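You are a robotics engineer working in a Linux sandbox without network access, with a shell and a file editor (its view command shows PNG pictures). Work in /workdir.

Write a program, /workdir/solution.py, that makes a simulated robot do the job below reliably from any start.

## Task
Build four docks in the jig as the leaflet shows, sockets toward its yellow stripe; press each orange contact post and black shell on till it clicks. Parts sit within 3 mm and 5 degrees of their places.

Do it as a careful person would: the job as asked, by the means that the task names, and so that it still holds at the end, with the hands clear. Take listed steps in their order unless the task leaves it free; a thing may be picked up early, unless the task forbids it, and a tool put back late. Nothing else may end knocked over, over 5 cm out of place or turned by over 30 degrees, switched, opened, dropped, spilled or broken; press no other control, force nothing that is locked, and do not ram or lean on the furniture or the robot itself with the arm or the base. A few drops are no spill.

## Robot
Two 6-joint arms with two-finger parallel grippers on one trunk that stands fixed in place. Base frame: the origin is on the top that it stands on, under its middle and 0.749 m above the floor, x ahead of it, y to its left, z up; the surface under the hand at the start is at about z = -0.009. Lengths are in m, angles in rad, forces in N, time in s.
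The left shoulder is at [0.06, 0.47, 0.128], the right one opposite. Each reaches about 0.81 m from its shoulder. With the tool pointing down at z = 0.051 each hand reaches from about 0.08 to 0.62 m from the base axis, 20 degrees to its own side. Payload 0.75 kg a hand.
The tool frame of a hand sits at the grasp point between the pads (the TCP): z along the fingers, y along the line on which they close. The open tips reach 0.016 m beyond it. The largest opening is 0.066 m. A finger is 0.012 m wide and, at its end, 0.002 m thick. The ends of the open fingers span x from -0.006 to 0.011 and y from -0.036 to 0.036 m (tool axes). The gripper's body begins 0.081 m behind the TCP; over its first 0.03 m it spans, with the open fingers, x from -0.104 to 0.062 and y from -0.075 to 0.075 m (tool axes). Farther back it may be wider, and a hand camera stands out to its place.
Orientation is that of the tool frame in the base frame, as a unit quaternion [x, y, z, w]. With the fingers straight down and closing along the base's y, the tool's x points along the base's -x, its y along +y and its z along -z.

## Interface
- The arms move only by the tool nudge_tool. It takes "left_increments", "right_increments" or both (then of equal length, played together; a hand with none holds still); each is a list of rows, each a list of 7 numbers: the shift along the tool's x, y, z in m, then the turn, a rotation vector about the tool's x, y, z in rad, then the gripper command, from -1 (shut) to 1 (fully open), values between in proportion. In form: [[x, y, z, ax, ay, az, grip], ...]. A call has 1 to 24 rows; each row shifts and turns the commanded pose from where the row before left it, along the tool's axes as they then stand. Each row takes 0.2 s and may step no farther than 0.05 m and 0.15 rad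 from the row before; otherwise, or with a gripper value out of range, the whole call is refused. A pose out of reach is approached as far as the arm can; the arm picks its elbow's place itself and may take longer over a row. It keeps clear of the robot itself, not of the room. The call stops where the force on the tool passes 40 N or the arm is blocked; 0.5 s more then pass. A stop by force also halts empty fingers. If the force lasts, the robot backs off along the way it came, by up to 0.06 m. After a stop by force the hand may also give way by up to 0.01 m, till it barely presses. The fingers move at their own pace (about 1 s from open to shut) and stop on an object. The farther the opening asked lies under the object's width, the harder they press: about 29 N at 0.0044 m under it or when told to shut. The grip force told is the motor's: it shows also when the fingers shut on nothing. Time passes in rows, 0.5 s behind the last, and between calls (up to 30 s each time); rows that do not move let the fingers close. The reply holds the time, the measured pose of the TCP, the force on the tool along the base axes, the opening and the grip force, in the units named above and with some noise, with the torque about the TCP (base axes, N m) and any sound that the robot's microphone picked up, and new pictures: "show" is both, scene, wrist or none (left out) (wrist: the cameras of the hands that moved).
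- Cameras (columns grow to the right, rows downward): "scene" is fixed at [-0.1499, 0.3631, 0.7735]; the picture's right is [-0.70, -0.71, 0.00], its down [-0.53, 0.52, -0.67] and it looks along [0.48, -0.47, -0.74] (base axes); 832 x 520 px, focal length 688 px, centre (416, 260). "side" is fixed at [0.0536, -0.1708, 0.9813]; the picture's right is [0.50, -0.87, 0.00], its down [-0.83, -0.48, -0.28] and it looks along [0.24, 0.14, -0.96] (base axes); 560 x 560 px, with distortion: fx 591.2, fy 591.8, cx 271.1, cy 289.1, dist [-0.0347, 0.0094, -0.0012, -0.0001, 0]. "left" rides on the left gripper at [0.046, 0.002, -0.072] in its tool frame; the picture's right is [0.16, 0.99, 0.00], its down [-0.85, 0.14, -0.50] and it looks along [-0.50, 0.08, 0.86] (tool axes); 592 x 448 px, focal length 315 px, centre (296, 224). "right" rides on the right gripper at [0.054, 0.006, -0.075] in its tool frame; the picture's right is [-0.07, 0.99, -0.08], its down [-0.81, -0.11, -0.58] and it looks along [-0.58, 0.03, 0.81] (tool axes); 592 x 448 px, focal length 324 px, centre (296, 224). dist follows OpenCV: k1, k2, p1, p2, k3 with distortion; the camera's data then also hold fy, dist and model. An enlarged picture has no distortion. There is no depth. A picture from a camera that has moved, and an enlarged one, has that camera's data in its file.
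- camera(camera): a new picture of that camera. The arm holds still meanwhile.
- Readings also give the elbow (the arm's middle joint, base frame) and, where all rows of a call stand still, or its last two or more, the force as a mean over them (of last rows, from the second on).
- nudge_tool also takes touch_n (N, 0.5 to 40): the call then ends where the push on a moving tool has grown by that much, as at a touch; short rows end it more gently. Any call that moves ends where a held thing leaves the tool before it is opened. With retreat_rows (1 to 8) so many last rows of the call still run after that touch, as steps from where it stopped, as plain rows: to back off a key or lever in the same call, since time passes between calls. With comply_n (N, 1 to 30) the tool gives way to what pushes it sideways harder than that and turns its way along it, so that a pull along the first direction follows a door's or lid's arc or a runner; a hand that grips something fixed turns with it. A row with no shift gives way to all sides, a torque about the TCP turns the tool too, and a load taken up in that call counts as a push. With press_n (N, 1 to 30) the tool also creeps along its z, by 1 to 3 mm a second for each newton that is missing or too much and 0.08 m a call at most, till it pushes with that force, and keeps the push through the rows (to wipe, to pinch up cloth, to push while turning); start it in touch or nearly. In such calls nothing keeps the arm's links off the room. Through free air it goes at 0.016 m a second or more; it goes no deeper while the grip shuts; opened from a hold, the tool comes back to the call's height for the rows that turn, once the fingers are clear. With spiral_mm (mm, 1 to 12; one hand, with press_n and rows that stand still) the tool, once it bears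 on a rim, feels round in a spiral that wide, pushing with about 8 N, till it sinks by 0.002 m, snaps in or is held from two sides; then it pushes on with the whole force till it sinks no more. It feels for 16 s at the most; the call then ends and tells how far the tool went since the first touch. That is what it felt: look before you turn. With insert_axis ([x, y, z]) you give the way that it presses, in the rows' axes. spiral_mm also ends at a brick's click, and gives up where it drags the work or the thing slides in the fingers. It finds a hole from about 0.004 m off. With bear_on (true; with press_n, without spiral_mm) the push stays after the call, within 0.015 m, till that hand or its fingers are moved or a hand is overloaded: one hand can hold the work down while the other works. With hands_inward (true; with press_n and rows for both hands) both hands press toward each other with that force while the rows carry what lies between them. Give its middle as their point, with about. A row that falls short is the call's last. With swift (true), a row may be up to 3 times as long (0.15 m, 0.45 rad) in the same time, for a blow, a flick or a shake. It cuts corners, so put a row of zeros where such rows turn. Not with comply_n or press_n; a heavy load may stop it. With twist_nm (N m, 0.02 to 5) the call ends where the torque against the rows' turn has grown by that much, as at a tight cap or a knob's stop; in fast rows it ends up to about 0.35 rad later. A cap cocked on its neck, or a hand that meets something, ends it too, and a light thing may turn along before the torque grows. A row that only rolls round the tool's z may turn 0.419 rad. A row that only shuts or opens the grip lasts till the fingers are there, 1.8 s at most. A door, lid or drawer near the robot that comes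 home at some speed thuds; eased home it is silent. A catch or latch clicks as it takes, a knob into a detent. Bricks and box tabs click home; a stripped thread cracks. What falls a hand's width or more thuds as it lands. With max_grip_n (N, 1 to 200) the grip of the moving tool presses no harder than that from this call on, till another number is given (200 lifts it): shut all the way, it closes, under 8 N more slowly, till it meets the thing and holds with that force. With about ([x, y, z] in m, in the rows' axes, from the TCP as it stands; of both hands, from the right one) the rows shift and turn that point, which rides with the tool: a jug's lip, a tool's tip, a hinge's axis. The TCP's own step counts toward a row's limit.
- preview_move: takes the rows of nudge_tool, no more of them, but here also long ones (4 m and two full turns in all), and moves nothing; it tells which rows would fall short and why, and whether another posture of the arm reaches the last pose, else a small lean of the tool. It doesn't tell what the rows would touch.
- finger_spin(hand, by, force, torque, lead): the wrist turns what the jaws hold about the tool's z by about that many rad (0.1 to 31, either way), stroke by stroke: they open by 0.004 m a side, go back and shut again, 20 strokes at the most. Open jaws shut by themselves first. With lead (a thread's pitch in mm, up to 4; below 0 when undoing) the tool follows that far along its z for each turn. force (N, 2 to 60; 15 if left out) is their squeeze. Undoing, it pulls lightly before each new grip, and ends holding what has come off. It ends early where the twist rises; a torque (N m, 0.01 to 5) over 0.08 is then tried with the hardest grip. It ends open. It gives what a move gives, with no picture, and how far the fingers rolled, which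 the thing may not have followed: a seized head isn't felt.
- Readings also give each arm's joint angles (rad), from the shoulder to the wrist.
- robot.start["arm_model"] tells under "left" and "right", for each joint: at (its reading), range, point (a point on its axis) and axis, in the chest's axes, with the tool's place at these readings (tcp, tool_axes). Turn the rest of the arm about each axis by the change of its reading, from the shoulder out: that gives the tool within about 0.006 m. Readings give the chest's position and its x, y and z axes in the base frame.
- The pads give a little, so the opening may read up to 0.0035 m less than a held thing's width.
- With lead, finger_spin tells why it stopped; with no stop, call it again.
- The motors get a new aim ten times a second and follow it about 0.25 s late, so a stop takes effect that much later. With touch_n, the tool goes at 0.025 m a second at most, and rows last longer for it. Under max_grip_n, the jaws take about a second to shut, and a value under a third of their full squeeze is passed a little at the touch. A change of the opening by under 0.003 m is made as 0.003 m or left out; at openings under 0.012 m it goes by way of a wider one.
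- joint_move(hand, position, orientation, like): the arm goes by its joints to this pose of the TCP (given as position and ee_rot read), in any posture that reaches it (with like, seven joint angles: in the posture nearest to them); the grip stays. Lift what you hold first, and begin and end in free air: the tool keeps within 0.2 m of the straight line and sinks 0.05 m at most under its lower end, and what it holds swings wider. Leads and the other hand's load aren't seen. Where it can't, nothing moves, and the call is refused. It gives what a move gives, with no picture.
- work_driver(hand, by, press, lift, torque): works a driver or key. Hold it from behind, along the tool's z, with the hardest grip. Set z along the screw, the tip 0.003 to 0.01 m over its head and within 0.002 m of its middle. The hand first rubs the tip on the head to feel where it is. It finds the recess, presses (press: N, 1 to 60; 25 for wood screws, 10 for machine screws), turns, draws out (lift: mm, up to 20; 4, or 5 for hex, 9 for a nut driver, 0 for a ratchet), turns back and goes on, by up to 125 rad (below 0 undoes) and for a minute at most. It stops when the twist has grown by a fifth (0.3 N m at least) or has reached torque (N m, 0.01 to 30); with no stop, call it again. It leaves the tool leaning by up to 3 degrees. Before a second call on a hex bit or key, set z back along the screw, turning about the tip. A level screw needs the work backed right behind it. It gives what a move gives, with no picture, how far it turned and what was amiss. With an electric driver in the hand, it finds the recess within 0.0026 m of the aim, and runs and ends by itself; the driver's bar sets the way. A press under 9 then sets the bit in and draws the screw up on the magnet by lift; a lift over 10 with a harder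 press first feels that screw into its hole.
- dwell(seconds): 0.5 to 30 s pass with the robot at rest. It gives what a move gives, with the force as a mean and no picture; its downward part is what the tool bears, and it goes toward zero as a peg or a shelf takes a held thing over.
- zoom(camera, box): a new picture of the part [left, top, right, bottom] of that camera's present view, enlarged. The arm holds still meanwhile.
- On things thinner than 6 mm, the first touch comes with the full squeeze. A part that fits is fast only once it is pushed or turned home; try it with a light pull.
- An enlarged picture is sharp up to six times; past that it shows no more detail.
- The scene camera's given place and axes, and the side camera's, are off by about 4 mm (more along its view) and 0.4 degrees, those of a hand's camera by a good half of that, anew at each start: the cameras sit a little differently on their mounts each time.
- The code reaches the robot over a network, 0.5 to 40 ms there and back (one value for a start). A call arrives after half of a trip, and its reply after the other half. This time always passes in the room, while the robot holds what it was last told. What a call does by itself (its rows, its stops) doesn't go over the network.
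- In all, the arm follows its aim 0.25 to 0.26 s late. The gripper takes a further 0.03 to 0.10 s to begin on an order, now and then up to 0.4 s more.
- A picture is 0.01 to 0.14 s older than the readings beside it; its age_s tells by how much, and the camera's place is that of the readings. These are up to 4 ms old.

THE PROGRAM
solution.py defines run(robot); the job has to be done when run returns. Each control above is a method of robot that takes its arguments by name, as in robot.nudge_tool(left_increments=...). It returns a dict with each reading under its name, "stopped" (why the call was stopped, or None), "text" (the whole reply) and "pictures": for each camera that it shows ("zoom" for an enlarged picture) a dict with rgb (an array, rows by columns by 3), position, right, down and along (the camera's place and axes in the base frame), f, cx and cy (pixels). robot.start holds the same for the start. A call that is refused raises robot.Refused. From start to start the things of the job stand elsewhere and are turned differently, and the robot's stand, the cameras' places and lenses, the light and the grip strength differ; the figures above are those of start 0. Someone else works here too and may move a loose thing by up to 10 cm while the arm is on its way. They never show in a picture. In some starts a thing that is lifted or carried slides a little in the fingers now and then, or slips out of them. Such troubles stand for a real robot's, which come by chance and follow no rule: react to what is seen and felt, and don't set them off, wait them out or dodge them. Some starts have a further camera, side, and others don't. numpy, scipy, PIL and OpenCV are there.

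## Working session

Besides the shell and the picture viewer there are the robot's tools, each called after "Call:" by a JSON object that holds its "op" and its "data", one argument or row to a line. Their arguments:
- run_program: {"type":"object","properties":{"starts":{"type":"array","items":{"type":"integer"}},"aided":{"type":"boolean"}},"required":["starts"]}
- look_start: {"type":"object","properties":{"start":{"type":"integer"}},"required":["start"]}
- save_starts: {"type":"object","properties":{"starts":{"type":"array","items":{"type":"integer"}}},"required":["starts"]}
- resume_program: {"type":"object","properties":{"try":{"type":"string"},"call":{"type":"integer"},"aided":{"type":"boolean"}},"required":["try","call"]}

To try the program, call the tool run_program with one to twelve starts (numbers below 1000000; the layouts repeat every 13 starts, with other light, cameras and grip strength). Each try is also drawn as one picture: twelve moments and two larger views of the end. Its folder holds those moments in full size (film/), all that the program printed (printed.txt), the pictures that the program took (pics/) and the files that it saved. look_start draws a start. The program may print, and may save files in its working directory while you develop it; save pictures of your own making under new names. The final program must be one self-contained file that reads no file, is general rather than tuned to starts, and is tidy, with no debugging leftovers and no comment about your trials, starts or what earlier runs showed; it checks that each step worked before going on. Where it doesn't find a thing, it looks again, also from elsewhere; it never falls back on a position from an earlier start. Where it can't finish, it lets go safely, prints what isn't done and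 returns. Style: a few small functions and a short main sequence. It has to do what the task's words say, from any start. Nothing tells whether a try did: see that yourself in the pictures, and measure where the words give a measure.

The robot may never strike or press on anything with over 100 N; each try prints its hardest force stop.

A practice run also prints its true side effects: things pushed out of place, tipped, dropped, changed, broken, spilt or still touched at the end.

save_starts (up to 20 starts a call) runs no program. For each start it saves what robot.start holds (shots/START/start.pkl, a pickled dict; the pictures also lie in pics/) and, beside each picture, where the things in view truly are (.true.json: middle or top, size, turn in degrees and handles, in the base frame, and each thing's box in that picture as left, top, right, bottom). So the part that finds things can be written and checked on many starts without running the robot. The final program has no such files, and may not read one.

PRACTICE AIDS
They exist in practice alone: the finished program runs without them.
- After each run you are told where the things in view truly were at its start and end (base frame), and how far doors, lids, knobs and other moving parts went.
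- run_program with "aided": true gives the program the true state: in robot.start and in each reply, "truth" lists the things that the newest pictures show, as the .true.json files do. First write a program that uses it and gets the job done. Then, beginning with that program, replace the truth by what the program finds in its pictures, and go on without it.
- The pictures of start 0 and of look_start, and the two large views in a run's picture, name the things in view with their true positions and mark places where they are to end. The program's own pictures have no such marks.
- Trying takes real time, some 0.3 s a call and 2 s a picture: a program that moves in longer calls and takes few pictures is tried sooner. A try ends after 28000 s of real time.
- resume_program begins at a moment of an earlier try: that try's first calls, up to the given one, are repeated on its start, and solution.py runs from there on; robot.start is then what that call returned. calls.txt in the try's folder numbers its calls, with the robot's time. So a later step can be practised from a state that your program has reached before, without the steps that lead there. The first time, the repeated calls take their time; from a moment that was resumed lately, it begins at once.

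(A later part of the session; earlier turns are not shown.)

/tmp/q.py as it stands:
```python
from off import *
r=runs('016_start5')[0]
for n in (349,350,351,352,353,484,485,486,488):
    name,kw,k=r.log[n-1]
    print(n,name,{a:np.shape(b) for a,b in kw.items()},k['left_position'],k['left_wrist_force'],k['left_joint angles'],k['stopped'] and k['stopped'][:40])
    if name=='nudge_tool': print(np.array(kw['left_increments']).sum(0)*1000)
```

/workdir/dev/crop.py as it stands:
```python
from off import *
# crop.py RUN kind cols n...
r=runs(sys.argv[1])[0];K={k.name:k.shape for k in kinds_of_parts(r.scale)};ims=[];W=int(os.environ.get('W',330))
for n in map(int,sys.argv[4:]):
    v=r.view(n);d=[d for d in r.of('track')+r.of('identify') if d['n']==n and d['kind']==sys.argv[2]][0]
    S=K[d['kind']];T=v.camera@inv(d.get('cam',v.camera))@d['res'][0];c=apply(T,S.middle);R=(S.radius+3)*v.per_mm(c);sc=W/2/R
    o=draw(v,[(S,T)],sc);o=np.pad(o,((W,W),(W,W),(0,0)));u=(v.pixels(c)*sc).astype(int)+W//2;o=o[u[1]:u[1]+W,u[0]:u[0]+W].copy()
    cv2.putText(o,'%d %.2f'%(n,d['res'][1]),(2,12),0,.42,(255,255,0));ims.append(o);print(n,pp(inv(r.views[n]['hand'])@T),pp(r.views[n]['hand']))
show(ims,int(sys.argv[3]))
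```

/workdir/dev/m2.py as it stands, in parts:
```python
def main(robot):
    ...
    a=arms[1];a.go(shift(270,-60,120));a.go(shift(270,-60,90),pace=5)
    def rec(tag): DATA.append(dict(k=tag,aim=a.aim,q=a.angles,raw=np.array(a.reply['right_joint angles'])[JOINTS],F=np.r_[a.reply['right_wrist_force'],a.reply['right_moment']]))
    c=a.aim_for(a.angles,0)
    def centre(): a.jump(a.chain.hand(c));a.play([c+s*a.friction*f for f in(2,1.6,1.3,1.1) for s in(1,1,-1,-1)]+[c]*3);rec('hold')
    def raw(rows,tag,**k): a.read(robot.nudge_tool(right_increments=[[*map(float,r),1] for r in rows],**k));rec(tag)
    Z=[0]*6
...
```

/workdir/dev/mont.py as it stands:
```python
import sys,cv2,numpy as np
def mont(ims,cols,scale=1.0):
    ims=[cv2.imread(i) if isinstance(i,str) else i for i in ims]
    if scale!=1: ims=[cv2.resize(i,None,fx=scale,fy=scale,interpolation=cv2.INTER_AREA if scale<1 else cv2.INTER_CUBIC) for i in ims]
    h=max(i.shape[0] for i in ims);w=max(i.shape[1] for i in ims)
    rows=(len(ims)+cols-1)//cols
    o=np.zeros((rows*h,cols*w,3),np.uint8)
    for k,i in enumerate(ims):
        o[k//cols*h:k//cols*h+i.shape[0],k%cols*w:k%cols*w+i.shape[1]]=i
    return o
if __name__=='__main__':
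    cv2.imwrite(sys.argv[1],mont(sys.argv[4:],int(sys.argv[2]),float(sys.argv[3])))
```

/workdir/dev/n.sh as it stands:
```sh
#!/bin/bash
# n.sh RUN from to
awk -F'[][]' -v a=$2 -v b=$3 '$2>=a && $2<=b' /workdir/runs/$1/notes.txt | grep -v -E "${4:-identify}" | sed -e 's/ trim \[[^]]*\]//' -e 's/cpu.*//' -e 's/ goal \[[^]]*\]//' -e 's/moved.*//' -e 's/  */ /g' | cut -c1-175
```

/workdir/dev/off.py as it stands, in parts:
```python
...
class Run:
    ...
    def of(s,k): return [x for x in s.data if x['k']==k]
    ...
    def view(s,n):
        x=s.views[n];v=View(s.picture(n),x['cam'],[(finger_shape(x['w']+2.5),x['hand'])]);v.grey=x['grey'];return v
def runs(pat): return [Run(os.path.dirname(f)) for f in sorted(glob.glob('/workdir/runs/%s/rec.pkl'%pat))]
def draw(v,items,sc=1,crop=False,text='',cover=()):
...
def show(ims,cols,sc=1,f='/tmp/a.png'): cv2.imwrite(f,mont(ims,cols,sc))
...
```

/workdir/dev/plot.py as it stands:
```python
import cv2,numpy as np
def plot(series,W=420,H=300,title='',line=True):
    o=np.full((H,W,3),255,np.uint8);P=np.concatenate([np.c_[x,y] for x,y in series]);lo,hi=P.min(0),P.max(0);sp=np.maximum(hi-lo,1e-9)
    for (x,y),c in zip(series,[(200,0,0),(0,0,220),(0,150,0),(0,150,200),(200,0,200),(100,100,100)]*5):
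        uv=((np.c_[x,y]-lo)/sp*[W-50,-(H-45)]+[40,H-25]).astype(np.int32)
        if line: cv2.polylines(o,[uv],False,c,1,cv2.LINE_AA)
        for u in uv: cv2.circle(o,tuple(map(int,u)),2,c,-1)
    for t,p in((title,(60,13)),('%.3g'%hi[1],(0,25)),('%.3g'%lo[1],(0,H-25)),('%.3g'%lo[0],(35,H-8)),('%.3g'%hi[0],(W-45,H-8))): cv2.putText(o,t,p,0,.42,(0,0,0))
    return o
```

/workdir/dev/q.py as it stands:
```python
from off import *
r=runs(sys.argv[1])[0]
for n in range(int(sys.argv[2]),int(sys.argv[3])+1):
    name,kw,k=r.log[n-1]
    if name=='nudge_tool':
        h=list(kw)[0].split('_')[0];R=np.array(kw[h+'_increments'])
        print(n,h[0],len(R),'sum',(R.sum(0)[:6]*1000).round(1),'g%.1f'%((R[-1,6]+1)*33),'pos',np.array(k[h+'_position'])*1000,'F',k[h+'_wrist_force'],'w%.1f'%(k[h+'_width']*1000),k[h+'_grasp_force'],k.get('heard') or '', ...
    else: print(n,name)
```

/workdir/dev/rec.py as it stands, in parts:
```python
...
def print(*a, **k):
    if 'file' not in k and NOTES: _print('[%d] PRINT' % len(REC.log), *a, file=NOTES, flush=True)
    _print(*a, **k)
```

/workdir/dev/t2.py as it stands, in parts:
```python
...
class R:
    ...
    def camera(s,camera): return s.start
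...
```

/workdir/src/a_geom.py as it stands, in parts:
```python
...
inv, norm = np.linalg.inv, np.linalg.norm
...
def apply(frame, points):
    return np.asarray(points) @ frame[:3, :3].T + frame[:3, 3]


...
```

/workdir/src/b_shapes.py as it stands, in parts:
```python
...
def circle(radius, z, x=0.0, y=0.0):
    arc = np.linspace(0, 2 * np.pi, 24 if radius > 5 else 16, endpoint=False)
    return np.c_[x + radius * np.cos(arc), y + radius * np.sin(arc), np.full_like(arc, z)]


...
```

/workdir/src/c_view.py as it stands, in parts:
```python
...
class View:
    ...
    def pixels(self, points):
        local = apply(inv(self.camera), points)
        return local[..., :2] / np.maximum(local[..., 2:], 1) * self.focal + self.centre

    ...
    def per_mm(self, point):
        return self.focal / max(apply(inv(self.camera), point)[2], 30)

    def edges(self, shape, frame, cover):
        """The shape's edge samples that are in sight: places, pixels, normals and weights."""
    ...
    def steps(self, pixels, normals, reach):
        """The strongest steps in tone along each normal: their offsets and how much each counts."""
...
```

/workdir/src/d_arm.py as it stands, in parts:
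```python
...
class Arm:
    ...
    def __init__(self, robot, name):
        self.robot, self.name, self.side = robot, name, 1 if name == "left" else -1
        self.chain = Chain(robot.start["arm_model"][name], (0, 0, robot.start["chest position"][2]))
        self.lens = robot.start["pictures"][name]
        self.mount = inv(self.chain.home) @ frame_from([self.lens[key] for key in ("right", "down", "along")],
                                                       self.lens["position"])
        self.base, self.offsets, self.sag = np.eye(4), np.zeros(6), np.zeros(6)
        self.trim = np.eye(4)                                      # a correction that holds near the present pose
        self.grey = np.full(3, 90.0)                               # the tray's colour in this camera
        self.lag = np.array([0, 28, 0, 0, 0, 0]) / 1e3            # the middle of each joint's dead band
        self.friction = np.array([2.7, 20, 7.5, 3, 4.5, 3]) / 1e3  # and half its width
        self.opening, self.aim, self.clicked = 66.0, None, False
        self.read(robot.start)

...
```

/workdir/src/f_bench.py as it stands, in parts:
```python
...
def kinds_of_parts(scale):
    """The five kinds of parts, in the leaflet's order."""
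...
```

View /tmp/a.png

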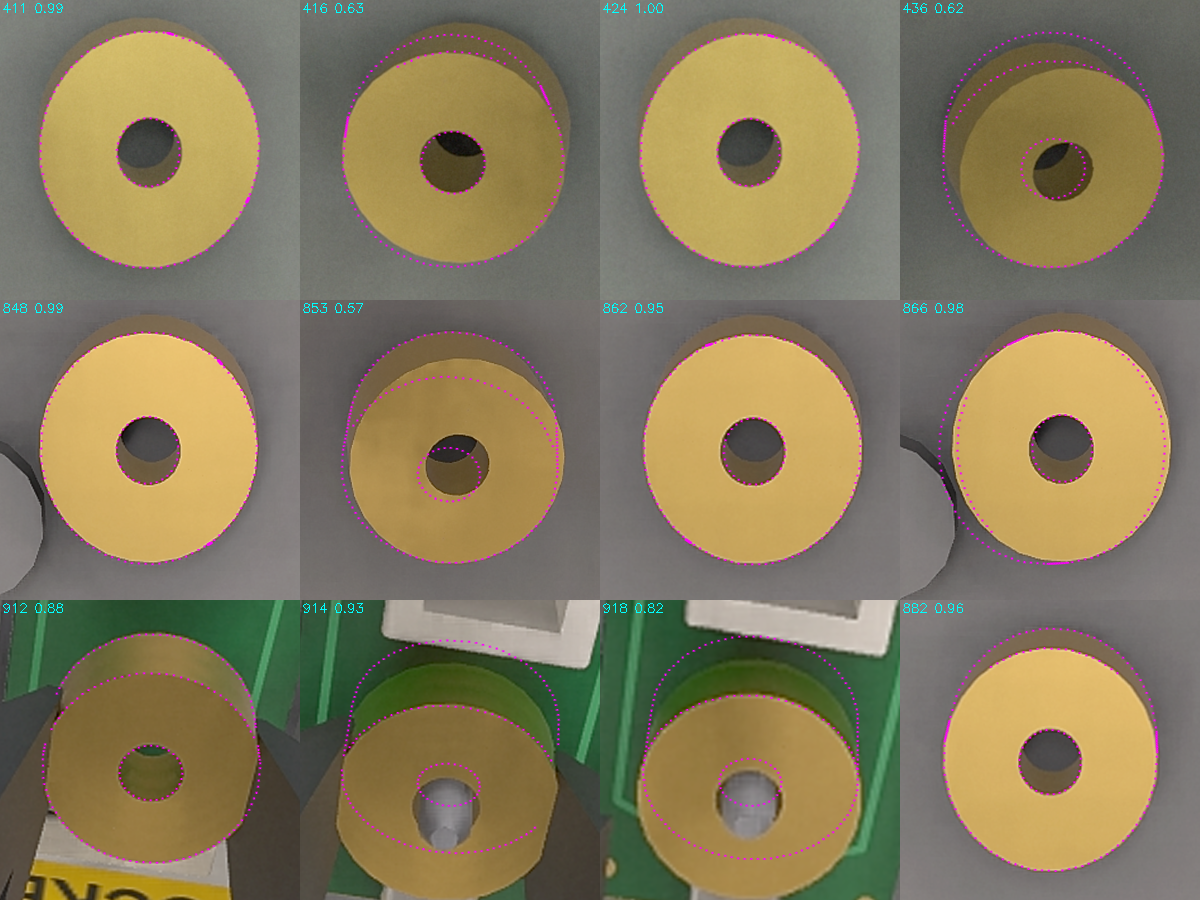

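```bash
cd /workdir/dev; ./n.sh 022_start6 280 473 'identify|push|track|jig' | cut -c1-150
```

```text
[280] miss [0.95 -0.68 15.14|-0.4 0.2 -0.2] sc 0.89 0.95 slid 0.0 F(1 -3 0)
[284] miss [0.28 0.32 13.63|-0.2 0.5 -0.2] sc 0.89 0.97 slid 0.1 F(0 -2 2)
[286] miss [-0.39 -1.57 -5.87|-19.5 -0.1 0.3] sc 0.91 0.95 slid 5.8 F(0 -2 11)
[288] grip 23.7 got 23.5 (-102.2 11.8 8.4 | -0.1 1.3 91.1)
[290] inspect [-0.09 -1.17 -9.17|-19.5 0.0 -0.1]
[290] PRINT Nest 1: a ring is not in its seat; trying again.
[291] grip 23.7 got 23.5 (-103.1 11.9 28.1 | -0.0 1.6 90.8)
[297] CHECKPOINT ring nest 0 [4, 4, 4, 4, 4]
[297] PLAN ring 0 10.03 left (-102.2 11.8 5.4 | 0.0 -0.0 1.5) grip (0.0 0.0 2.9 | 0.0 0.0 90.0) to (-102.6 10.3 6.5 | 0.0 0.0 0.0) spare 5 
[300] PLAN ring 0 9.52 left (-102.0 12.2 5.6 | 0.0 -0.0 -0.5) grip (0.0 0.0 2.9 | 0.0 0.0 90.0) to (-102.6 10.3 6.5 | 0.0 0.0 0.0) spare 5 
[302] inspect [0.15 0.80 -0.01|-0.1 -0.3 -1.3]
[302] CHECKPOINT post nest 0 [4, 4, 4, 4, 4]
[302] PLAN post 0 15.57 left (31.9 96.9 -9.3 | 90.0 -0.0 -122.3) grip (0.0 0.0 16.7 | 0.0 48.0 90.0) to (-185.7 0.0 -13.4 | 0.0 0.0 180.0) spare 5 
[306] PLAN post 0 15.87 left (32.7 97.1 -8.3 | 90.0 0.0 -122.8) grip (0.0 0.0 16.7 | 0.0 48.0 90.0) to (-185.7 0.0 -13.4 | 0.0 0.0 180.0) spare 5 
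[312] grip 17.9 got 17.4 (1.1 118.0 17.8 | -0.0 -42.0 -32.7)
[319] grip 0.0 got 12.6 (17.8 108.0 -9.1 | -0.5 -42.3 -32.7)
[320] grip 0.0 got 11.8 (17.6 107.2 -9.2 | -0.9 -42.4 -32.4)
[322] held post (31.3 97.4 1.5 | 90.1 -0.0 -123.5) 0.85 
[330] held post (-186.7 4.6 -6.1 | -8.5 1.2 -178.4) 0.91 
[338] grip 18.9 got 18.8 (-186.4 0.5 4.2 | -2.2 39.6 -91.9)
[339] CHECKPOINT post nest 0 [4, 4, 4, 4, 4]
[339] PLAN post 0 0.62 left (-186.4 1.6 -13.8 | -0.7 -0.5 -179.9) grip (0.0 0.0 13.7 | 0.0 0.0 -90.0) to (-102.6 -8.2 7.7 | 0.0 0.0 180.0) spare 14 
[344] PLAN post 0 11.47 left (-186.4 -1.1 -9.1 | 90.0 -0.0 179.5) grip (0.0 0.0 16.7 | 0.0 48.0 90.0) to (-185.7 0.0 -13.4 | 0.0 0.0 180.0) spare 14 
[350] grip 26.9 got 26.9 (-187.1 36.4 12.8 | -0.2 -42.2 -90.5)
[355] grip 0.0 got 12.3 (-185.4 17.6 -9.4 | 0.3 -41.9 -90.9)
[356] grip 0.0 got 11.8 (-185.4 17.6 -9.4 | 0.3 -41.9 -90.9)
[358] held post (-185.1 1.9 -3.4 | 79.9 -1.3 -178.9) 0.88 
[365] held post (-187.0 -1.6 -2.4 | 0.7 -0.7 179.2) 0.93 
[369] grip 18.9 got 18.8 (-185.6 -1.6 3.3 | -1.6 38.9 -92.0)
[370] CHECKPOINT post nest 0 [4, 4, 4, 4, 4]
[370] PLAN post 0 0.57 left (-185.4 -0.2 -13.7 | -0.1 -0.0 179.7) grip (0.0 0.0 13.7 | 0.0 0.0 -90.0) to (-102.6 -8.2 7.7 | 0.0 0.0 180.0) spare 14 
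[375] PLAN post 0 11.67 left (-185.4 -2.7 -9.2 | 90.0 -0.0 178.9) grip (0.0 0.0 16.7 | 0.0 48.0 90.0) to (-185.7 0.0 -13.4 | 0.0 0.0 180.0) spare 14 
[381] grip 26.9 got 26.9 (-185.7 35.3 13.4 | -0.0 -41.9 -91.1)
[386] grip 0.0 got 12.3 (-184.9 16.4 -10.0 | 0.0 -42.2 -91.0)
[387] grip 0.0 got 11.8 (-184.8 16.4 -10.1 | 0.0 -42.2 -91.0)
[389] held post (-186.0 0.1 -4.8 | 78.2 -1.7 -179.9) 0.85 
[396] held post (-185.8 0.7 -2.3 | -0.4 -0.7 179.5) 0.89 
[400] grip 18.9 got 18.8 (-185.9 -0.6 3.7 | -1.1 36.5 -91.6)
[401] CHECKPOINT post nest 0 [4, 4, 4, 4, 4]
[401] PLAN post 0 0.59 left (-185.9 0.6 -14.0 | -0.4 -0.2 179.9) grip (0.0 0.0 13.7 | 0.0 0.0 -90.0) to (-102.6 -8.2 7.7 | 0.0 0.0 180.0) spare 14 
[406] PLAN post 0 11.65 left (-185.5 -3.4 -9.2 | 90.0 -0.0 179.0) grip (0.0 0.0 16.7 | 0.0 48.0 90.0) to (-185.7 0.0 -13.4 | 0.0 0.0 180.0) spare 14 
[412] grip 26.9 got 26.9 (-185.5 34.1 14.5 | 0.1 -41.7 -91.1)
[419] grip 0.0 got 12.6 (-185.5 15.0 -8.6 | -0.1 -42.5 -90.7)
[420] grip 0.0 got 11.8 (-185.5 15.0 -8.6 | -0.1 -42.5 -90.7)
[422] held post (-186.2 -1.7 -2.9 | 80.3 -1.4 -179.3) 0.89 
[429] held post (-186.5 -1.4 -0.7 | -0.0 -0.2 -179.7) 0.86 
[434] grip 18.9 got 18.8 (-185.9 -2.9 3.7 | -1.9 38.2 -92.9)
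[435] CHECKPOINT post nest 0 [4, 4, 4, 4, 4]
[435] PLAN post 0 0.59 left (-185.1 0.1 -12.4 | -0.5 -0.0 179.7) grip (0.0 0.0 13.7 | 0.0 0.0 -90.0) to (-102.6 -8.2 7.7 | 0.0 0.0 180.0) spare 14 
[440] PLAN post 0 11.80 left (-185.2 -4.3 -9.3 | 90.0 -0.0 177.5) grip (0.0 0.0 16.7 | 0.0 48.0 90.0) to (-185.7 0.0 -13.4 | 0.0 0.0 180.0) spare 14 
[447] grip 26.9 got 26.9 (-183.7 33.5 12.9 | 0.1 -41.7 -92.0)
[456] grip 0.0 got 12.6 (-182.8 15.0 -9.5 | 0.4 -42.2 -92.2)
[457] grip 0.0 got 11.8 (-182.8 15.0 -9.5 | 0.4 -42.2 -92.2)
[459] held post (-186.4 -1.6 0.3 | 90.2 -0.9 177.3) 0.93 
[466] held post (-184.9 -0.5 -3.3 | -0.5 -0.4 -179.9) 0.92 
[472] grip 18.9 got 18.8 (-184.3 -0.2 3.5 | 1.0 48.8 -89.8)
[473] CHECKPOINT post nest 0 [4, 4, 4, 4, 4]
[473] PRINT Traceback (most recent call last):
[473] PRINT calls 473 real 1026 in robot 888 
```

```bash
cd /workdir/dev; ./n.sh 022_start8 640 672 'identify|push|track|jig'; python - <<'E'
from off import *
r=runs('022_start8')[0]
for n in (655,656,668,669):
    l=r.log[n-1]; print(n,l[0],len(l[1].get('right_increments',[])),l[2]['text'][:420].replace('\n',' | '), l[2]['right_joint angles'])
print(r.start['arm_model']['right']['range'])
E
```

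```text
[645] held post (57.9 -86.9 -3.0 | 90.2 0.2 10.0) 0.99 
[649] grip 19.5 got 19.6 (62.2 -102.9 -17.6 | -0.4 0.5 100.3)
[650] CHECKPOINT post nest 2 [4, 4, 4, 4, 4]
[650] PLAN post 2 11.11 right (59.4 -87.2 -15.7 | 89.9 -0.4 10.2) grip (0.0 0.0 17.3 | 0.0 -48.0 -90.0) to (61.6 -102.6 -20.2 | 0.0 0.0 -135.0) spare 14 
[654] PLAN post 2 11.12 right (59.2 -88.1 -15.4 | 90.0 0.0 10.2) grip (0.0 0.0 17.3 | 0.0 -48.0 -90.0) to (61.6 -102.6 -20.2 | 0.0 0.0 -135.0) spare 14 
[656] PRINT Nest 3: the right arm stopped: out of reach; trying again.
[657] grip 66.0 got 65.9 (56.1 -116.0 60.7 | -22.9 18.8 -144.6)
[664] CHECKPOINT post nest 2 [4, 4, 4, 4, 4]
[664] PLAN post 2 11.13 right (59.4 -88.0 -15.5 | 90.0 0.0 10.2) grip (0.0 0.0 17.3 | 0.0 -48.0 -90.0) to (61.6 -102.6 -20.2 | 0.0 0.0 -135.0) spare 14 
[667] PLAN post 2 11.12 right (59.2 -88.0 -15.3 | 90.0 0.0 10.3) grip (0.0 0.0 17.3 | 0.0 -48.0 -90.0) to (61.6 -102.6 -20.2 | 0.0 0.0 -135.0) spare 14 
[669] PRINT Nest 3: the right arm stopped: out of reach; trying again.
[670] grip 66.0 got 65.9 (56.1 -117.0 60.0 | -23.1 18.5 -145.7)
655 nudge_tool 24 time: 1379.6 | left_position: [0.2635, 0.4303, 0.2061] | left_ee_rot: [0.002, 1.0, -0.001, -0.002] | left_wrist_force: [-0.8, 0.1, 3.2] | left_moment: [-0.01, 0.18, -0.02] | left_width: 0.0428 | left_grasp_force: 0.1 | left_joint angles: [0.19, -0.501, 0.0, 2.117, 0.002, 1.529, 0.187] | left_elbow: [-0.03, 0.4872, 0.4199] | right_position: [0.1372, -0.0735, 0.1106] | right_ee_rot: [-0.359, 0.929, -0.057, 0.074] | right_wrist_force: [0.4,  [1.468, 0.23, 0.0, 1.679, -0.192, 1.274, 0.791]
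656 nudge_tool 24 time: 1384.1 | left_position: [0.2635, 0.4303, 0.2061] | left_ee_rot: [0.002, 1.0, -0.001, -0.002] | left_wrist_force: [0.1, 0.5, 1.6] | left_moment: [0.0, 0.14, 0.0] | left_width: 0.0428 | left_grasp_force: 0.0 | left_joint angles: [0.19, -0.501, 0.0, 2.117, 0.002, 1.529, 0.187] | left_elbow: [-0.03, 0.4872, 0.4199] | right_position: [0.1181, -0.0794, 0.0891] | right_ee_rot: [0.849, -0.471, 0.222, -0.093] | right_wrist_force: [-0.5, 6.1, [1.656, 0.262, 0.0, 1.782, -0.504, 1.244, -0.272]
668 nudge_tool 24 time: 1418.6 | left_position: [0.2635, 0.4303, 0.206] | left_ee_rot: [0.002, 1.0, -0.001, -0.002] | left_wrist_force: [0.0, -0.4, 2.9] | left_moment: [0.01, 0.17, 0.0] | left_width: 0.0428 | left_grasp_force: 0.1 | left_joint angles: [0.19, -0.501, 0.0, 2.119, 0.002, 1.529, 0.187] | left_elbow: [-0.03, 0.4872, 0.4199] | right_position: [0.1366, -0.0745, 0.1097] | right_ee_rot: [-0.359, 0.929, -0.058, 0.074] | right_wrist_force: [0.6, 0.9, [1.471, 0.229, 0.0, 1.684, -0.192, 1.271, 0.792]
669 nudge_tool 24 time: 1423.1 | left_position: [0.2635, 0.4303, 0.206] | left_ee_rot: [0.002, 1.0, -0.001, -0.002] | left_wrist_force: [-0.2, 0.5, 2.6] | left_moment: [0.0, 0.13, -0.01] | left_width: 0.0428 | left_grasp_force: 0.1 | left_joint angles: [0.19, -0.501, 0.0, 2.119, 0.002, 1.529, 0.187] | left_elbow: [-0.03, 0.4872, 0.4199] | right_position: [0.1172, -0.0792, 0.0884] | right_ee_rot: [0.844, -0.479, 0.221, -0.093] | right_wrist_force: [-0.9, 6. [1.658, 0.265, 0.0, 1.778, -0.501, 1.246, -0.253]
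[[-3.05433, 3.05433], [-1.81514, 1.22173], [0.0, 0.0], [0.03491, 3.10669], [-3.05433, 3.05433], [-1.8326, 2.19911], [-3.05433, 3.05433]]
```

```bash
cd /workdir/dev; W=300 python crop.py 022_start6 post 4 322 330 358 365 389 422 459 466;  python - <<'E'
from off import *
r=runs('022_start8')[0]
for n in (656,):
    l=r.log[n-1]; print(l[2]['text'][-600:])
E
```

```text
322 (12.4 -0.3 -10.4 | 47.5 0.4 -91.1) (18.0 106.4 0.8 | -1.4 -42.6 -32.0)
330 (10.7 0.5 -14.6 | 39.0 0.5 -88.8) (-187.1 1.1 11.6 | -0.1 47.4 -88.9)
358 (9.4 0.8 -14.7 | 38.3 0.2 -87.9) (-185.7 18.7 1.3 | -0.0 -41.6 -90.6)
365 (9.5 0.5 -14.2 | 38.8 0.5 -88.7) (-187.0 -2.8 14.6 | -2.4 38.1 -93.1)
389 (9.6 0.5 -15.3 | 36.4 -0.2 -88.1) (-186.1 17.5 0.3 | -0.3 -41.9 -91.0)
422 (8.5 0.6 -15.4 | 38.0 0.1 -88.2) (-186.6 14.9 2.8 | -0.4 -42.3 -90.3)
459 (12.4 -0.1 -12.0 | 48.0 -0.6 -90.2) (-185.6 15.6 0.9 | -0.8 -42.1 -91.6)
466 (12.3 -0.1 -12.1 | 47.8 -0.6 -90.0) (-184.9 -1.3 13.9 | -0.0 48.3 -90.4)
[0.1181, -0.0794, 0.0891]
right_ee_rot: [0.849, -0.471, 0.222, -0.093]
right_wrist_force: [-0.5, 6.1, -1.1]
right_moment: [-0.02, 0.04, -0.09]
right_width: 0.0659
right_grasp_force: 0.0
right_joint angles: [1.656, 0.262, 0.0, 1.782, -0.504, 1.244, -0.272]
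right_elbow: [0.0481, -0.3349, 0.4019]
right hand out of reach, approached as far as the arm can: row 20 (row 20: the arm would meet the robot's body; short by 0.001 m and 0.052 rad)
right joints allow a turn about the tool's z of: [3.316, 0.0]
chest position: [0.0, -0.0, 0.1281]
chest axes: [[1.0, 0.0, 0.0], [0.0, 1.0, 0.0], [0.0, 0.0, 1.0]]
```

View /tmp/a.png

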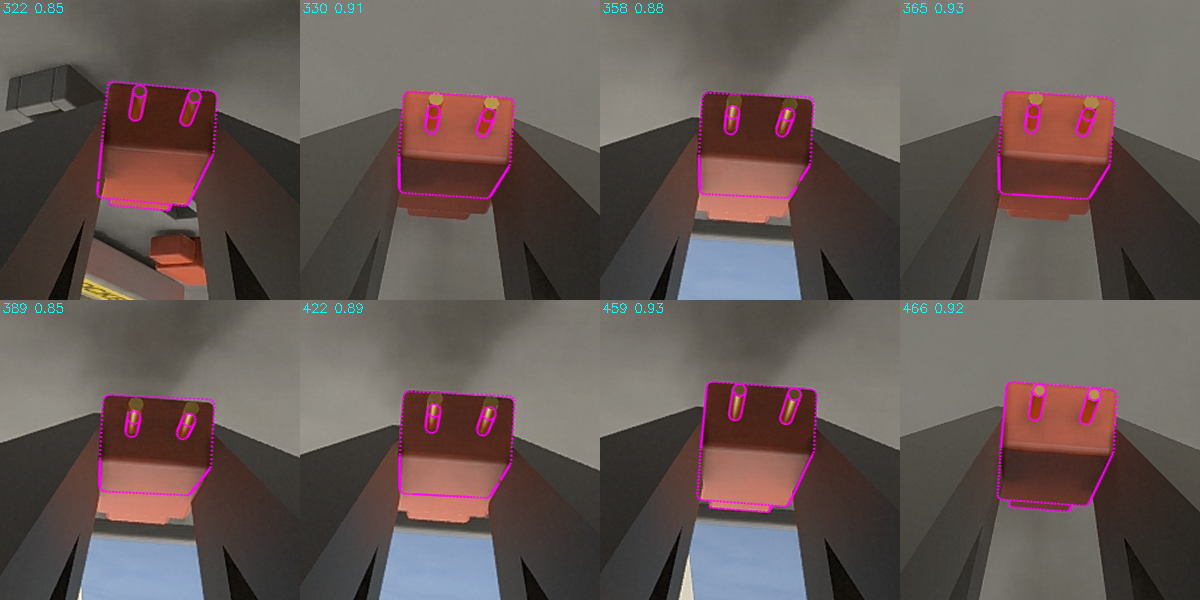

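```bash
cd /workdir/dev; cat q9.py; cat > w1.py <<'E'
from off import *
def show_near(r,n,kind,W=400):
    K={k.name:k.shape for k in kinds_of_parts(r.scale)};v=r.view(n);d=[d for d in r.of('track')+r.of('identify') if d['n']==n and d['kind']==kind][0]
    S=K[kind];T=v.camera@inv(d.get('cam',v.camera))@d['res'][0];c=apply(T,S.middle);k=v.per_mm(c);fin=max(3,.4*k)
    pts,px,nr,w=v.edges(S,T,());off,cnt=v.steps(px,nr,fin);near=np.minimum(1,1.5*(cnt*(abs(off)<.5*fin)).max(1))
    R=(S.radius*.8+3)*k;sc=W/2/R
    o=cv2.resize((255*(v.rgb[...,::-1]/255.)**.7).astype('uint8'),None,fx=sc,fy=sc,interpolation=cv2.INTER_CUBIC)
    for (a,b),q in zip((px+.5)*sc-.5,near): cv2.circle(o,(int(a*16),int(b*16)),14,(0,int(255*q),int(255*(1-q))),-1,cv2.LINE_AA,4)
    o=np.pad(o,((W,W),(W,W),(0,0)));u=(v.pixels(c)*sc).astype(int)+W//2
    print(n,'grain %.2f per_mm %.1f'%(v.grain,k),np.average(near,weights=w).round(2),v.size);return o[u[1]:u[1]+W,u[0]:u[0]+W].copy()
a=runs('022_start6')[0];b=runs('022_start10')[0]
show([show_near(a,358,'post'),show_near(a,365,'post'),show_near(a,459,'post'),show_near(b,914,'ring'),show_near(b,912,'ring'),show_near(a,286,'ring')],3)
E
python w1.py
```

```text
from off import *
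kind=sys.argv[2];ims=[]
class B:
    def around(s,*a): return s.c
for r in runs(sys.argv[1]):
    K={k.name:k for k in kinds_of_parts(r.scale)};M={d['n']:d for d in r.of('miss')};held=None;last=None;line=''
    for d in r.of('track'):
        if d['kind']!=kind: continue
        x=r.views[d['n']];v=r.view(d['n']);b=B();b.c=[(K[k].shape,T) for k,T in d['parts']]
        if d['args'][1] is None:
            if line: print(line,fin);line=''
            p=Part(K[kind],d['guess']);track(b,v,p,8,.004);last=p.pose;old=d['res'][0];held=None;fin=''
        else:
            if held is None:
                held=inv(x['hand'])@d['guess']@inv(old)@last;line='%s %d prior %s:'%(r.name,d['n'],apply(held,K[kind].shape.middle).round(1));h0=held
            p=Part(K[kind],x['hand']@held);ok=track_held(b,v,p,x['hand']);held=inv(x['hand'])@p.pose
            e=apply(held,K[kind].shape.middle)-apply(h0,K[kind].shape.middle);line+=' %.1f/%.0f%s'%(e[2],ok*100,'' if ok else '!')
            if '%s:%d'%(r.name,d['n']) in sys.argv: ims.append(draw(v,[(K[kind].shape,p.pose)],2.5,crop=True))
            if d['n'] in M: fin=(M[d['n']]['miss'][:3]+(p.pose-d['res'][0])[:3,3]).round(1)
    if line: print(line,fin)
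if ims: show(ims,4)
358 grain 1.02 per_mm 5.8 0.87 [592 448]
365 grain 1.00 per_mm 7.0 0.93 [592 448]
459 grain 1.04 per_mm 5.8 0.94 [592 448]
914 grain 1.11 per_mm 6.1 0.6 [592 448]
912 grain 1.12 per_mm 6.3 0.88 [592 448]
286 grain 1.05 per_mm 6.1 0.53 [592 448]
```

View /tmp/a.png

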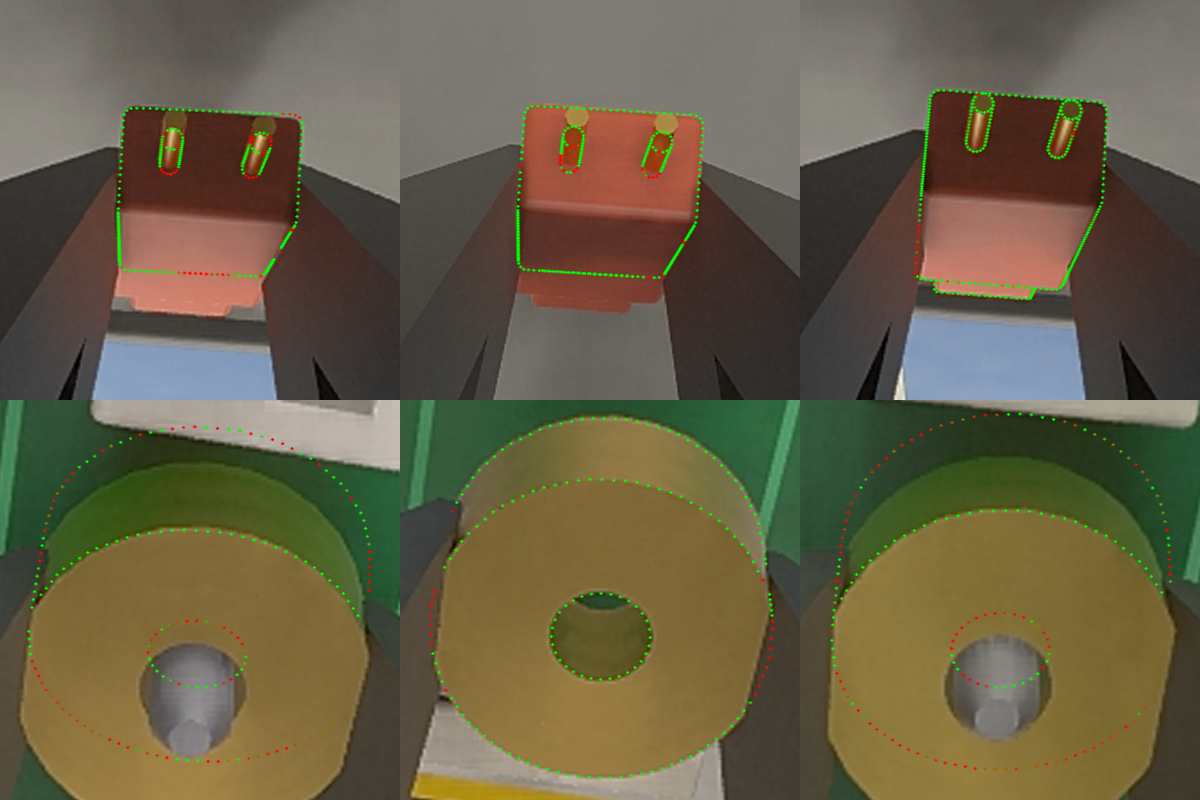

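```bash
cd /workdir/dev; ./n.sh 022_start9 880 1121 'identify|push|jig' | cut -c1-150 | head -90
```

```text
[880] miss [0.61 -0.20 -0.76|-0.2 -0.1 0.0] sc 0.94 0.96 slid 0.0 F(-0 -3 11)
[882] grip 21.2 got 21.5 (-34.3 -7.5 11.2 | -0.2 -7.8 89.9)
[884] track board (-34.4 0.3 4.6 | -0.1 -0.3 0.1) 0.95 
[884] inspect [0.72 0.32 -0.71|-0.1 -0.3 0.1]
[884] CHECKPOINT ring nest 1 [4, 4, 4, 4, 4]
[884] PLAN ring 1 5.87 right (-6.4 89.8 -13.2 | 0.0 0.0 -0.0) grip (0.0 0.0 3.6 | 0.0 -8.0 180.0) to (-35.2 10.6 6.7 | 0.0 0.0 -90.0) spare 14 
[896] PLAN ring 1 6.22 left (-5.6 91.1 -11.7 | 12.0 5.4 -57.4) grip (0.0 0.0 3.0 | 0.0 0.0 -120.0) to (-35.2 10.6 6.7 | 0.0 0.0 -150.0) spare 14 
[907] grip 32.2 got 32.5 (-9.0 84.7 14.7 | -10.7 7.2 -178.6)
[908] track ring (-2.2 90.8 -8.5 | 11.9 5.4 -52.8) 0.63 
[908] PRINT Nest 2: a ring is not where it was; trying again.
[909] grip 32.5 got 32.5 (-9.0 84.7 14.7 | -10.7 7.2 -178.6)
[918] CHECKPOINT ring nest 1 [4, 4, 4, 4, 4]
[918] PLAN ring 1 4.83 right (-5.2 89.7 -13.1 | 0.0 0.0 0.6) grip (0.0 0.0 3.0 | 0.0 0.0 0.0) to (-35.2 10.6 6.7 | 0.0 0.0 90.0) spare 14 
[929] PLAN ring 1 5.91 right (-5.5 90.9 -11.8 | 11.4 -5.7 -0.8) grip (0.0 0.0 3.6 | 0.0 8.0 30.0) to (-35.2 10.6 6.7 | 0.0 0.0 60.0) spare 14 
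[933] grip 32.2 got 31.8 (-6.2 87.0 18.8 | 6.9 -2.5 29.8)
[934] track ring (-7.0 90.2 -11.3 | 11.1 -5.8 -16.0) 0.79 
[937] track ring (-7.0 90.8 -12.4 | 11.0 -5.8 -22.7) 0.69 
[940] grip 0.0 got 17.4 (-6.5 90.8 -8.8 | 6.3 -2.7 8.3)
[941] grip 0.0 got 16.7 (-6.4 90.8 -8.8 | 6.3 -2.7 8.3)
[943] held ring (-7.3 90.1 -5.4 | 1.8 1.2 -21.6) 0.86 
[948] miss [-0.10 -0.11 24.31|-0.4 -0.0 -0.1] sc 0.89 0.99 slid 0.0 F(-0 1 3)
[950] miss [0.57 -0.29 15.70|-0.0 0.1 0.0] sc 0.87 0.92 slid 0.0 F(-0 2 2)
[952] miss [-0.31 0.18 -0.50|-0.4 0.0 0.1] sc 0.84 0.91 slid 0.0 F(1 0 5)
[954] grip 24.2 got 24.6 (-35.7 12.0 11.8 | 3.8 -3.0 90.1)
[956] track ring (-35.6 11.3 6.5 | 0.1 0.5 59.5) 1.00 
[956] inspect [-0.46 0.69 -0.25|-0.4 0.3 -0.5]
[956] CHECKPOINT post nest 1 [4, 4, 4, 4, 4]
[956] PLAN post 1 19.37 right (81.5 115.3 -9.0 | 90.0 -0.0 8.5) grip (-0.0 -1.0 16.1 | -90.0 0.0 0.0) to (188.5 15.8 -9.5 | 90.0 -0.0 8.5) spare 14 
[960] PLAN post 1 19.50 right (80.7 115.4 -9.3 | 90.0 0.0 8.2) grip (-0.0 -1.0 16.1 | -90.0 0.0 0.0) to (188.6 15.8 -9.5 | 90.0 0.0 8.2) spare 14 
[963] grip 45.1 got 45.0 (84.0 99.4 14.6 | -0.0 -0.4 8.1)
[964] track post (79.8 116.2 -9.6 | 90.0 -0.0 8.6) 0.97 
[966] track post (79.7 116.3 -9.8 | 90.0 -0.0 8.6) 0.96 
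[968] grip 0.0 got 31.6 (82.0 100.4 -11.8 | -0.1 -0.1 8.8)
[969] grip 0.0 got 31.1 (82.0 100.5 -11.8 | -0.1 -0.1 8.7)
[971] held post (79.5 117.1 2.7 | 89.8 -1.0 8.7) 0.90 
[976] held post (188.6 16.0 0.4 | 89.7 0.0 8.4) 0.91 
[980] grip 37.1 got 37.1 (190.7 1.2 -13.5 | 0.6 0.8 8.3)
[981] CHECKPOINT post nest 1 [4, 4, 4, 4, 4]
[981] PLAN post 1 11.24 right (188.9 16.7 -11.3 | 90.2 0.2 8.3) grip (0.0 0.0 16.6 | -0.0 40.0 90.0) to (190.8 0.0 -13.8 | 0.0 0.0 0.0) spare 14 
[986] PLAN post 1 11.04 right (189.7 15.7 -9.5 | 90.0 0.0 8.2) grip (0.0 0.0 16.6 | -0.0 40.0 90.0) to (190.8 0.0 -13.8 | 0.0 0.0 0.0) spare 14 
[991] grip 27.3 got 27.0 (195.7 -25.7 10.9 | -0.2 -50.0 98.3)
[992] track post (191.0 17.4 -10.8 | 90.1 0.0 8.5) 0.97 
[994] track post (190.9 17.4 -11.0 | 90.1 0.0 8.6) 0.94 
[996] grip 0.0 got 12.8 (193.0 2.2 -10.5 | 0.0 -50.5 98.6)
[997] grip 0.0 got 12.2 (192.9 2.2 -10.5 | -0.1 -50.6 98.9)
[999] held post (189.3 17.5 1.5 | 90.3 0.3 8.6) 0.95 
[1006] held post (190.7 -10.2 -4.8 | -18.6 0.9 0.5) 0.94 
[1018] grip 19.3 got 19.2 (190.2 3.5 1.5 | -0.5 21.0 89.3)
[1019] CHECKPOINT post nest 1 [4, 4, 4, 4, 4]
[1019] PLAN post 1 1.26 right (190.6 -0.2 -18.9 | -0.2 -0.1 -0.2) grip (0.0 0.0 14.1 | 0.0 0.0 90.0) to (-35.2 -8.4 7.9 | 0.0 0.0 0.0) spare 14 
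[1023] PLAN post 1 11.52 right (190.1 4.9 -9.4 | 90.0 0.0 -0.3) grip (0.0 0.0 16.6 | -0.0 40.0 90.0) to (190.8 0.0 -13.8 | 0.0 0.0 0.0) spare 14 
[1028] grip 27.3 got 27.0 (189.9 -37.4 10.4 | 0.1 -50.0 89.4)
[1029] track post (191.3 6.6 -10.6 | 90.1 0.0 -0.3) 0.96 
[1031] track post (191.5 6.6 -10.6 | 90.2 0.0 -0.2) 0.94 
[1033] grip 0.0 got 12.8 (191.1 -9.8 -10.3 | 0.1 -50.5 89.7)
[1034] grip 0.0 got 12.2 (191.2 -9.8 -10.4 | 0.1 -50.5 89.7)
[1036] held post (190.5 7.1 1.9 | 90.3 0.3 -0.3) 0.95 
[1043] held post (189.9 -4.5 -2.3 | -12.4 -0.0 -0.3) 0.95 
[1052] grip 19.3 got 19.2 (189.5 2.4 2.9 | 0.3 26.7 90.6)
[1053] CHECKPOINT post nest 1 [4, 4, 4, 4, 4]
[1053] PLAN post 1 1.26 right (190.2 0.1 -16.5 | 0.2 0.0 -0.1) grip (0.0 0.0 14.1 | 0.0 0.0 90.0) to (-35.2 -8.4 7.9 | 0.0 0.0 0.0) spare 14 
[1058] PLAN post 1 11.43 right (189.7 2.4 -9.5 | 90.0 0.0 0.6) grip (0.0 0.0 16.6 | -0.0 40.0 90.0) to (190.8 0.0 -13.8 | 0.0 0.0 0.0) spare 14 
[1063] grip 27.3 got 27.0 (190.6 -40.5 10.5 | 0.0 -49.7 90.5)
[1064] track post (190.7 4.2 -10.9 | 90.1 0.0 0.6) 0.96 
[1067] track post (191.0 4.3 -10.9 | 90.2 0.0 0.7) 0.94 
[1069] grip 0.0 got 13.0 (191.2 -11.8 -10.5 | -0.1 -50.4 90.9)
[1070] grip 0.0 got 12.2 (191.2 -11.8 -10.5 | -0.1 -50.4 90.9)
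[1072] held post (190.4 4.3 1.3 | 90.2 -0.1 1.1) 0.94 
[1079] held post (190.5 -6.9 -1.9 | -13.3 -0.4 -0.1) 0.92 
[1088] grip 19.3 got 19.2 (190.0 3.3 2.5 | 0.5 26.6 90.0)
[1089] CHECKPOINT post nest 1 [4, 4, 4, 4, 4]
[1089] PLAN post 1 1.26 right (190.1 0.8 -16.7 | 0.1 0.2 -0.4) grip (0.0 0.0 14.1 | 0.0 0.0 90.0) to (-35.2 -8.4 7.9 | 0.0 0.0 0.0) spare 14 
[1094] PLAN post 1 11.50 right (189.9 3.5 -9.5 | 90.0 0.0 -0.0) grip (0.0 0.0 16.6 | -0.0 40.0 90.0) to (190.8 0.0 -13.8 | 0.0 0.0 0.0) spare 14 
[1099] grip 27.3 got 27.0 (191.1 -38.7 10.9 | -0.1 -49.9 90.1)
[1100] track post (191.0 5.2 -10.6 | 90.1 0.0 -0.0) 0.97 
[1103] track post (191.0 5.4 -10.6 | 90.1 0.0 -0.0) 0.94 
[1106] grip 0.0 got 12.7 (191.5 -10.1 -9.8 | -0.6 -50.9 90.4)
[1107] grip 0.0 got 12.2 (191.5 -10.1 -9.8 | -0.9 -50.9 90.7)
[1109] held post (191.2 6.1 0.6 | 90.1 -0.1 0.3) 0.95 
[1116] held post (189.9 0.6 -0.7 | 0.1 0.5 0.3) 0.91 
[1120] grip 19.3 got 19.2 (190.0 1.6 2.0 | -1.0 39.5 89.5)
[1121] CHECKPOINT post nest 1 [4, 4, 4, 4, 4]
[1121] PRINT Traceback (most recent call last):
[1121] PRINT calls 1121 real 2582 in robot 2320 
```

```bash
cd /workdir/runs/022_start9; ls . film | head -70 | tr '\n' ' '; tail -5 printed.txt | cut -c1-300
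```

```text
.: calls.txt film film.png notes.txt pics printed.txt rec.pkl solution.py state_1019.pkl state_1053.pkl state_1089.pkl state_1121.pkl state_114.pkl state_144.pkl state_175.pkl state_220.pkl state_225.pkl state_269.pkl state_312.pkl state_369.pkl state_405.pkl state_444.pkl state_449.pkl state_477.pkl state_522.pkl state_563.pkl state_598.pkl state_641.pkl state_674.pkl state_708.pkl state_739.pkl state_767.pkl state_809.pkl state_855.pkl state_884.pkl state_918.pkl state_956.pkl state_981.pkl  film: 00_0s.png 01_58s.png 02_136s.png 03_226s.png 04_360s.png 05_562s.png 06_863s.png 07_1069s.png 08_1321s.png 09_1632s.png 10_2120s.png 11_2516s.png     if TRIES.count(TRIES[-1]) > 5: raise RuntimeError('too many tries')
                                   ^^^^^^^^^^^^^^^^^^^^^^^^^^^^^^^^^^^^
RuntimeError: too many tries

calls 1121 real 2582 in robot 2320 cpu 236 MB [233, 233]
```

View /workdir/runs/022_start9/film.png

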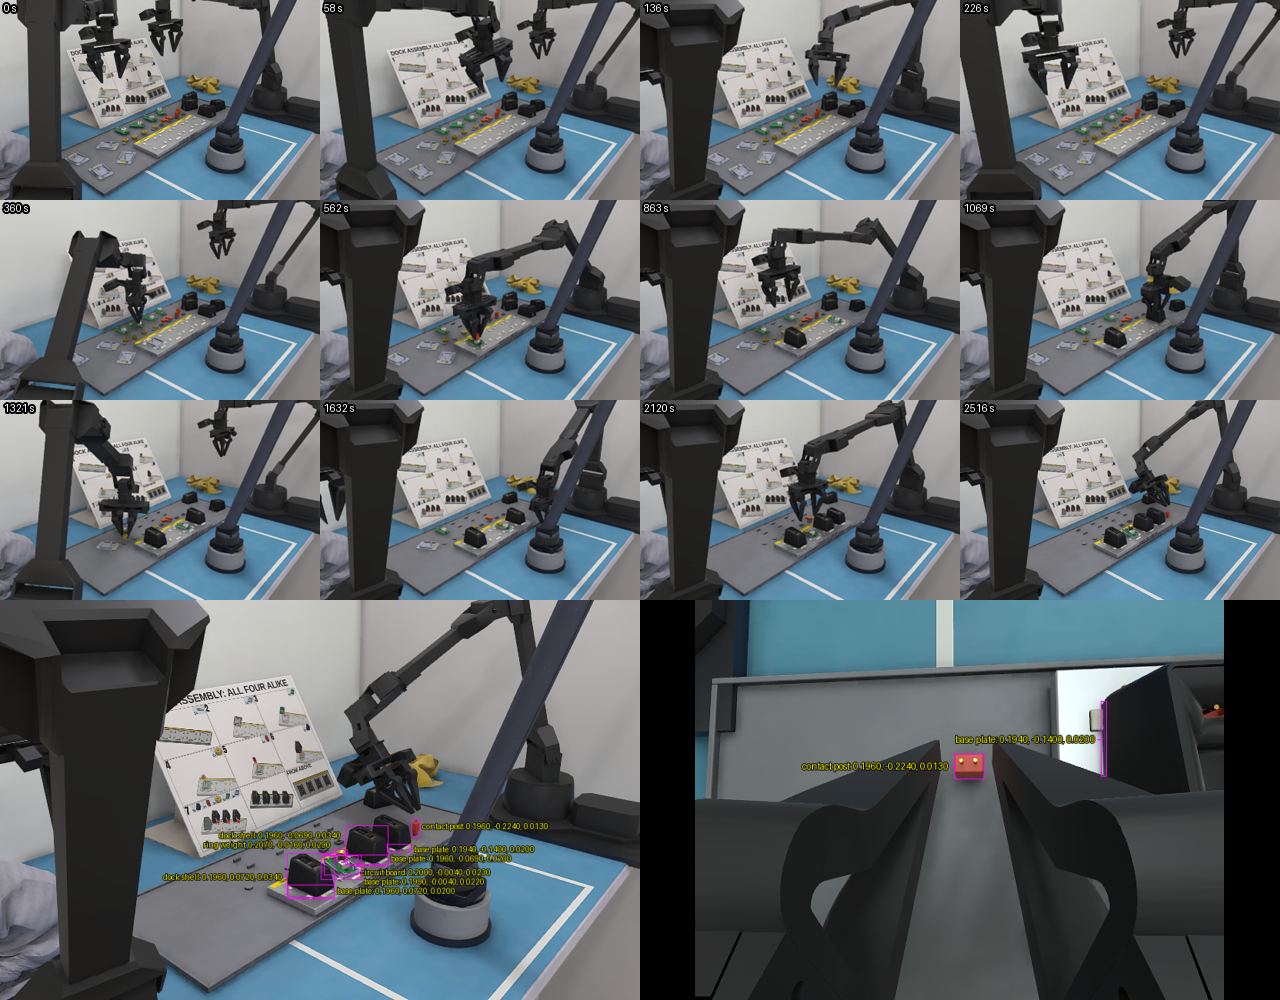

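```bash
cd /workdir/dev; python q.py 022_start9 952 963 | cut -c1-200; python - <<'E'
from off import *
r=runs('022_start9')[0]
ims=[]
for n in r.views:
    if n>=956:
        v=r.view(n);c=np.array([-35,0,5.]);p=v.pixels(c)
        if (p>10).all() and (p<v.size-10).all() and apply(inv(v.camera),c)[2]>0:
            R=55*v.per_mm(c);sc=120/R;o=draw(v,[],sc);o=np.pad(o,((240,240),(240,240),(0,0)));u=(p*sc).astype(int)+120;o=o[u[1]:u[1]+240,u[0]:u[0]+240].copy();cv2.putText(o,str(n),(2,12),0,.42,(255,255,0));ims.append(o)
print(len(ims));show(ims[:15],5)
E
```

```text
952 zoom
953 r 4 sum [ -0.4   4.4 -11.5 -21.5  -3.4  -2.5] g0.0 pos [207.    1.9  39.7] F [0.7, 2.4, 2.2] w16.6 32.9  
954 r 4 sum [ 0.  0. -0.  0. -0. -0.] g24.2 pos [207.    1.9  39.7] F [1.2, 1.7, -0.1] w24.6 0.1  
955 r 12 sum [ -0.7   6.1 -30.6 -20.   -3.8  -3.2] g24.2 pos [205.6   1.5  58.4] F [0.2, -0.5, -3.4] w24.6 0.0  
956 zoom
957 r 7 sum [  1.2   2.5 -27.1   1.1   3.9  -2.7] g66.0 pos [203.9   2.   84.5] F [-0.1, 0.0, -3.0] w66.0 0.1  
958 r 22 sum [ -92.6 -110.2  -37.4   75.9   39.5    1.5] g66.0 pos [ 292.3 -110.7  119.4] F [2.7, 4.4, -0.5] w66.0 0.1  
959 camera
960 zoom
961 r 24 sum [  -8.    -8.9   77.3   23.4    7.2 1182.2] g66.0 pos [ 293.2 -118.7   59.2] F [0.4, 0.6, 2.9] w66.0 0.0  
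962 r 10 sum [ -1.1  -1.2  13.7  -0.1   0.6 262.9] g66.0 pos [ 292.1 -120.    44.2] F [0.8, 0.3, 2.4] w66.0 0.1  
963 r 4 sum [ 0.  0.  0. -0. -0.  0.] g45.1 pos [ 291.5 -121.    42.9] F [-2.9, -2.4, 0.5] w45.0 0.1  
1
```

```bash
cd /workdir/dev; sed -n '950,960p' ../runs/022_start9/calls.txt | cut -c1-120; python - <<'E'
from off import *
r=runs('022_start9')[0]
for i,l in enumerate(r.log):
    if i>940 and l[2].get('heard'): print(i+1,l[2]['heard'])
a=[cv2.imread('/workdir/runs/022_start9/film/'+f) for f in('10_2120s.png','11_2516s.png')];print(a[0].shape)
ims=[cv2.resize(x[220:400,320:540],(592,448),interpolation=cv2.INTER_CUBIC) for x in a]+[draw(r.view(956),[]),draw(r.view(959),[])]
show(ims,2)
E
```

```text
950 2099.3 s zoom
951 2104.2 s nudge_tool
952 2104.2 s zoom
953 2106.2 s nudge_tool
954 2107.7 s nudge_tool
955 2110.6 s nudge_tool
956 2110.6 s zoom
957 2120.0 s nudge_tool
958 2124.9 s nudge_tool
959 2124.9 s camera
960 2125.0 s zoom
(400, 640, 3)
```

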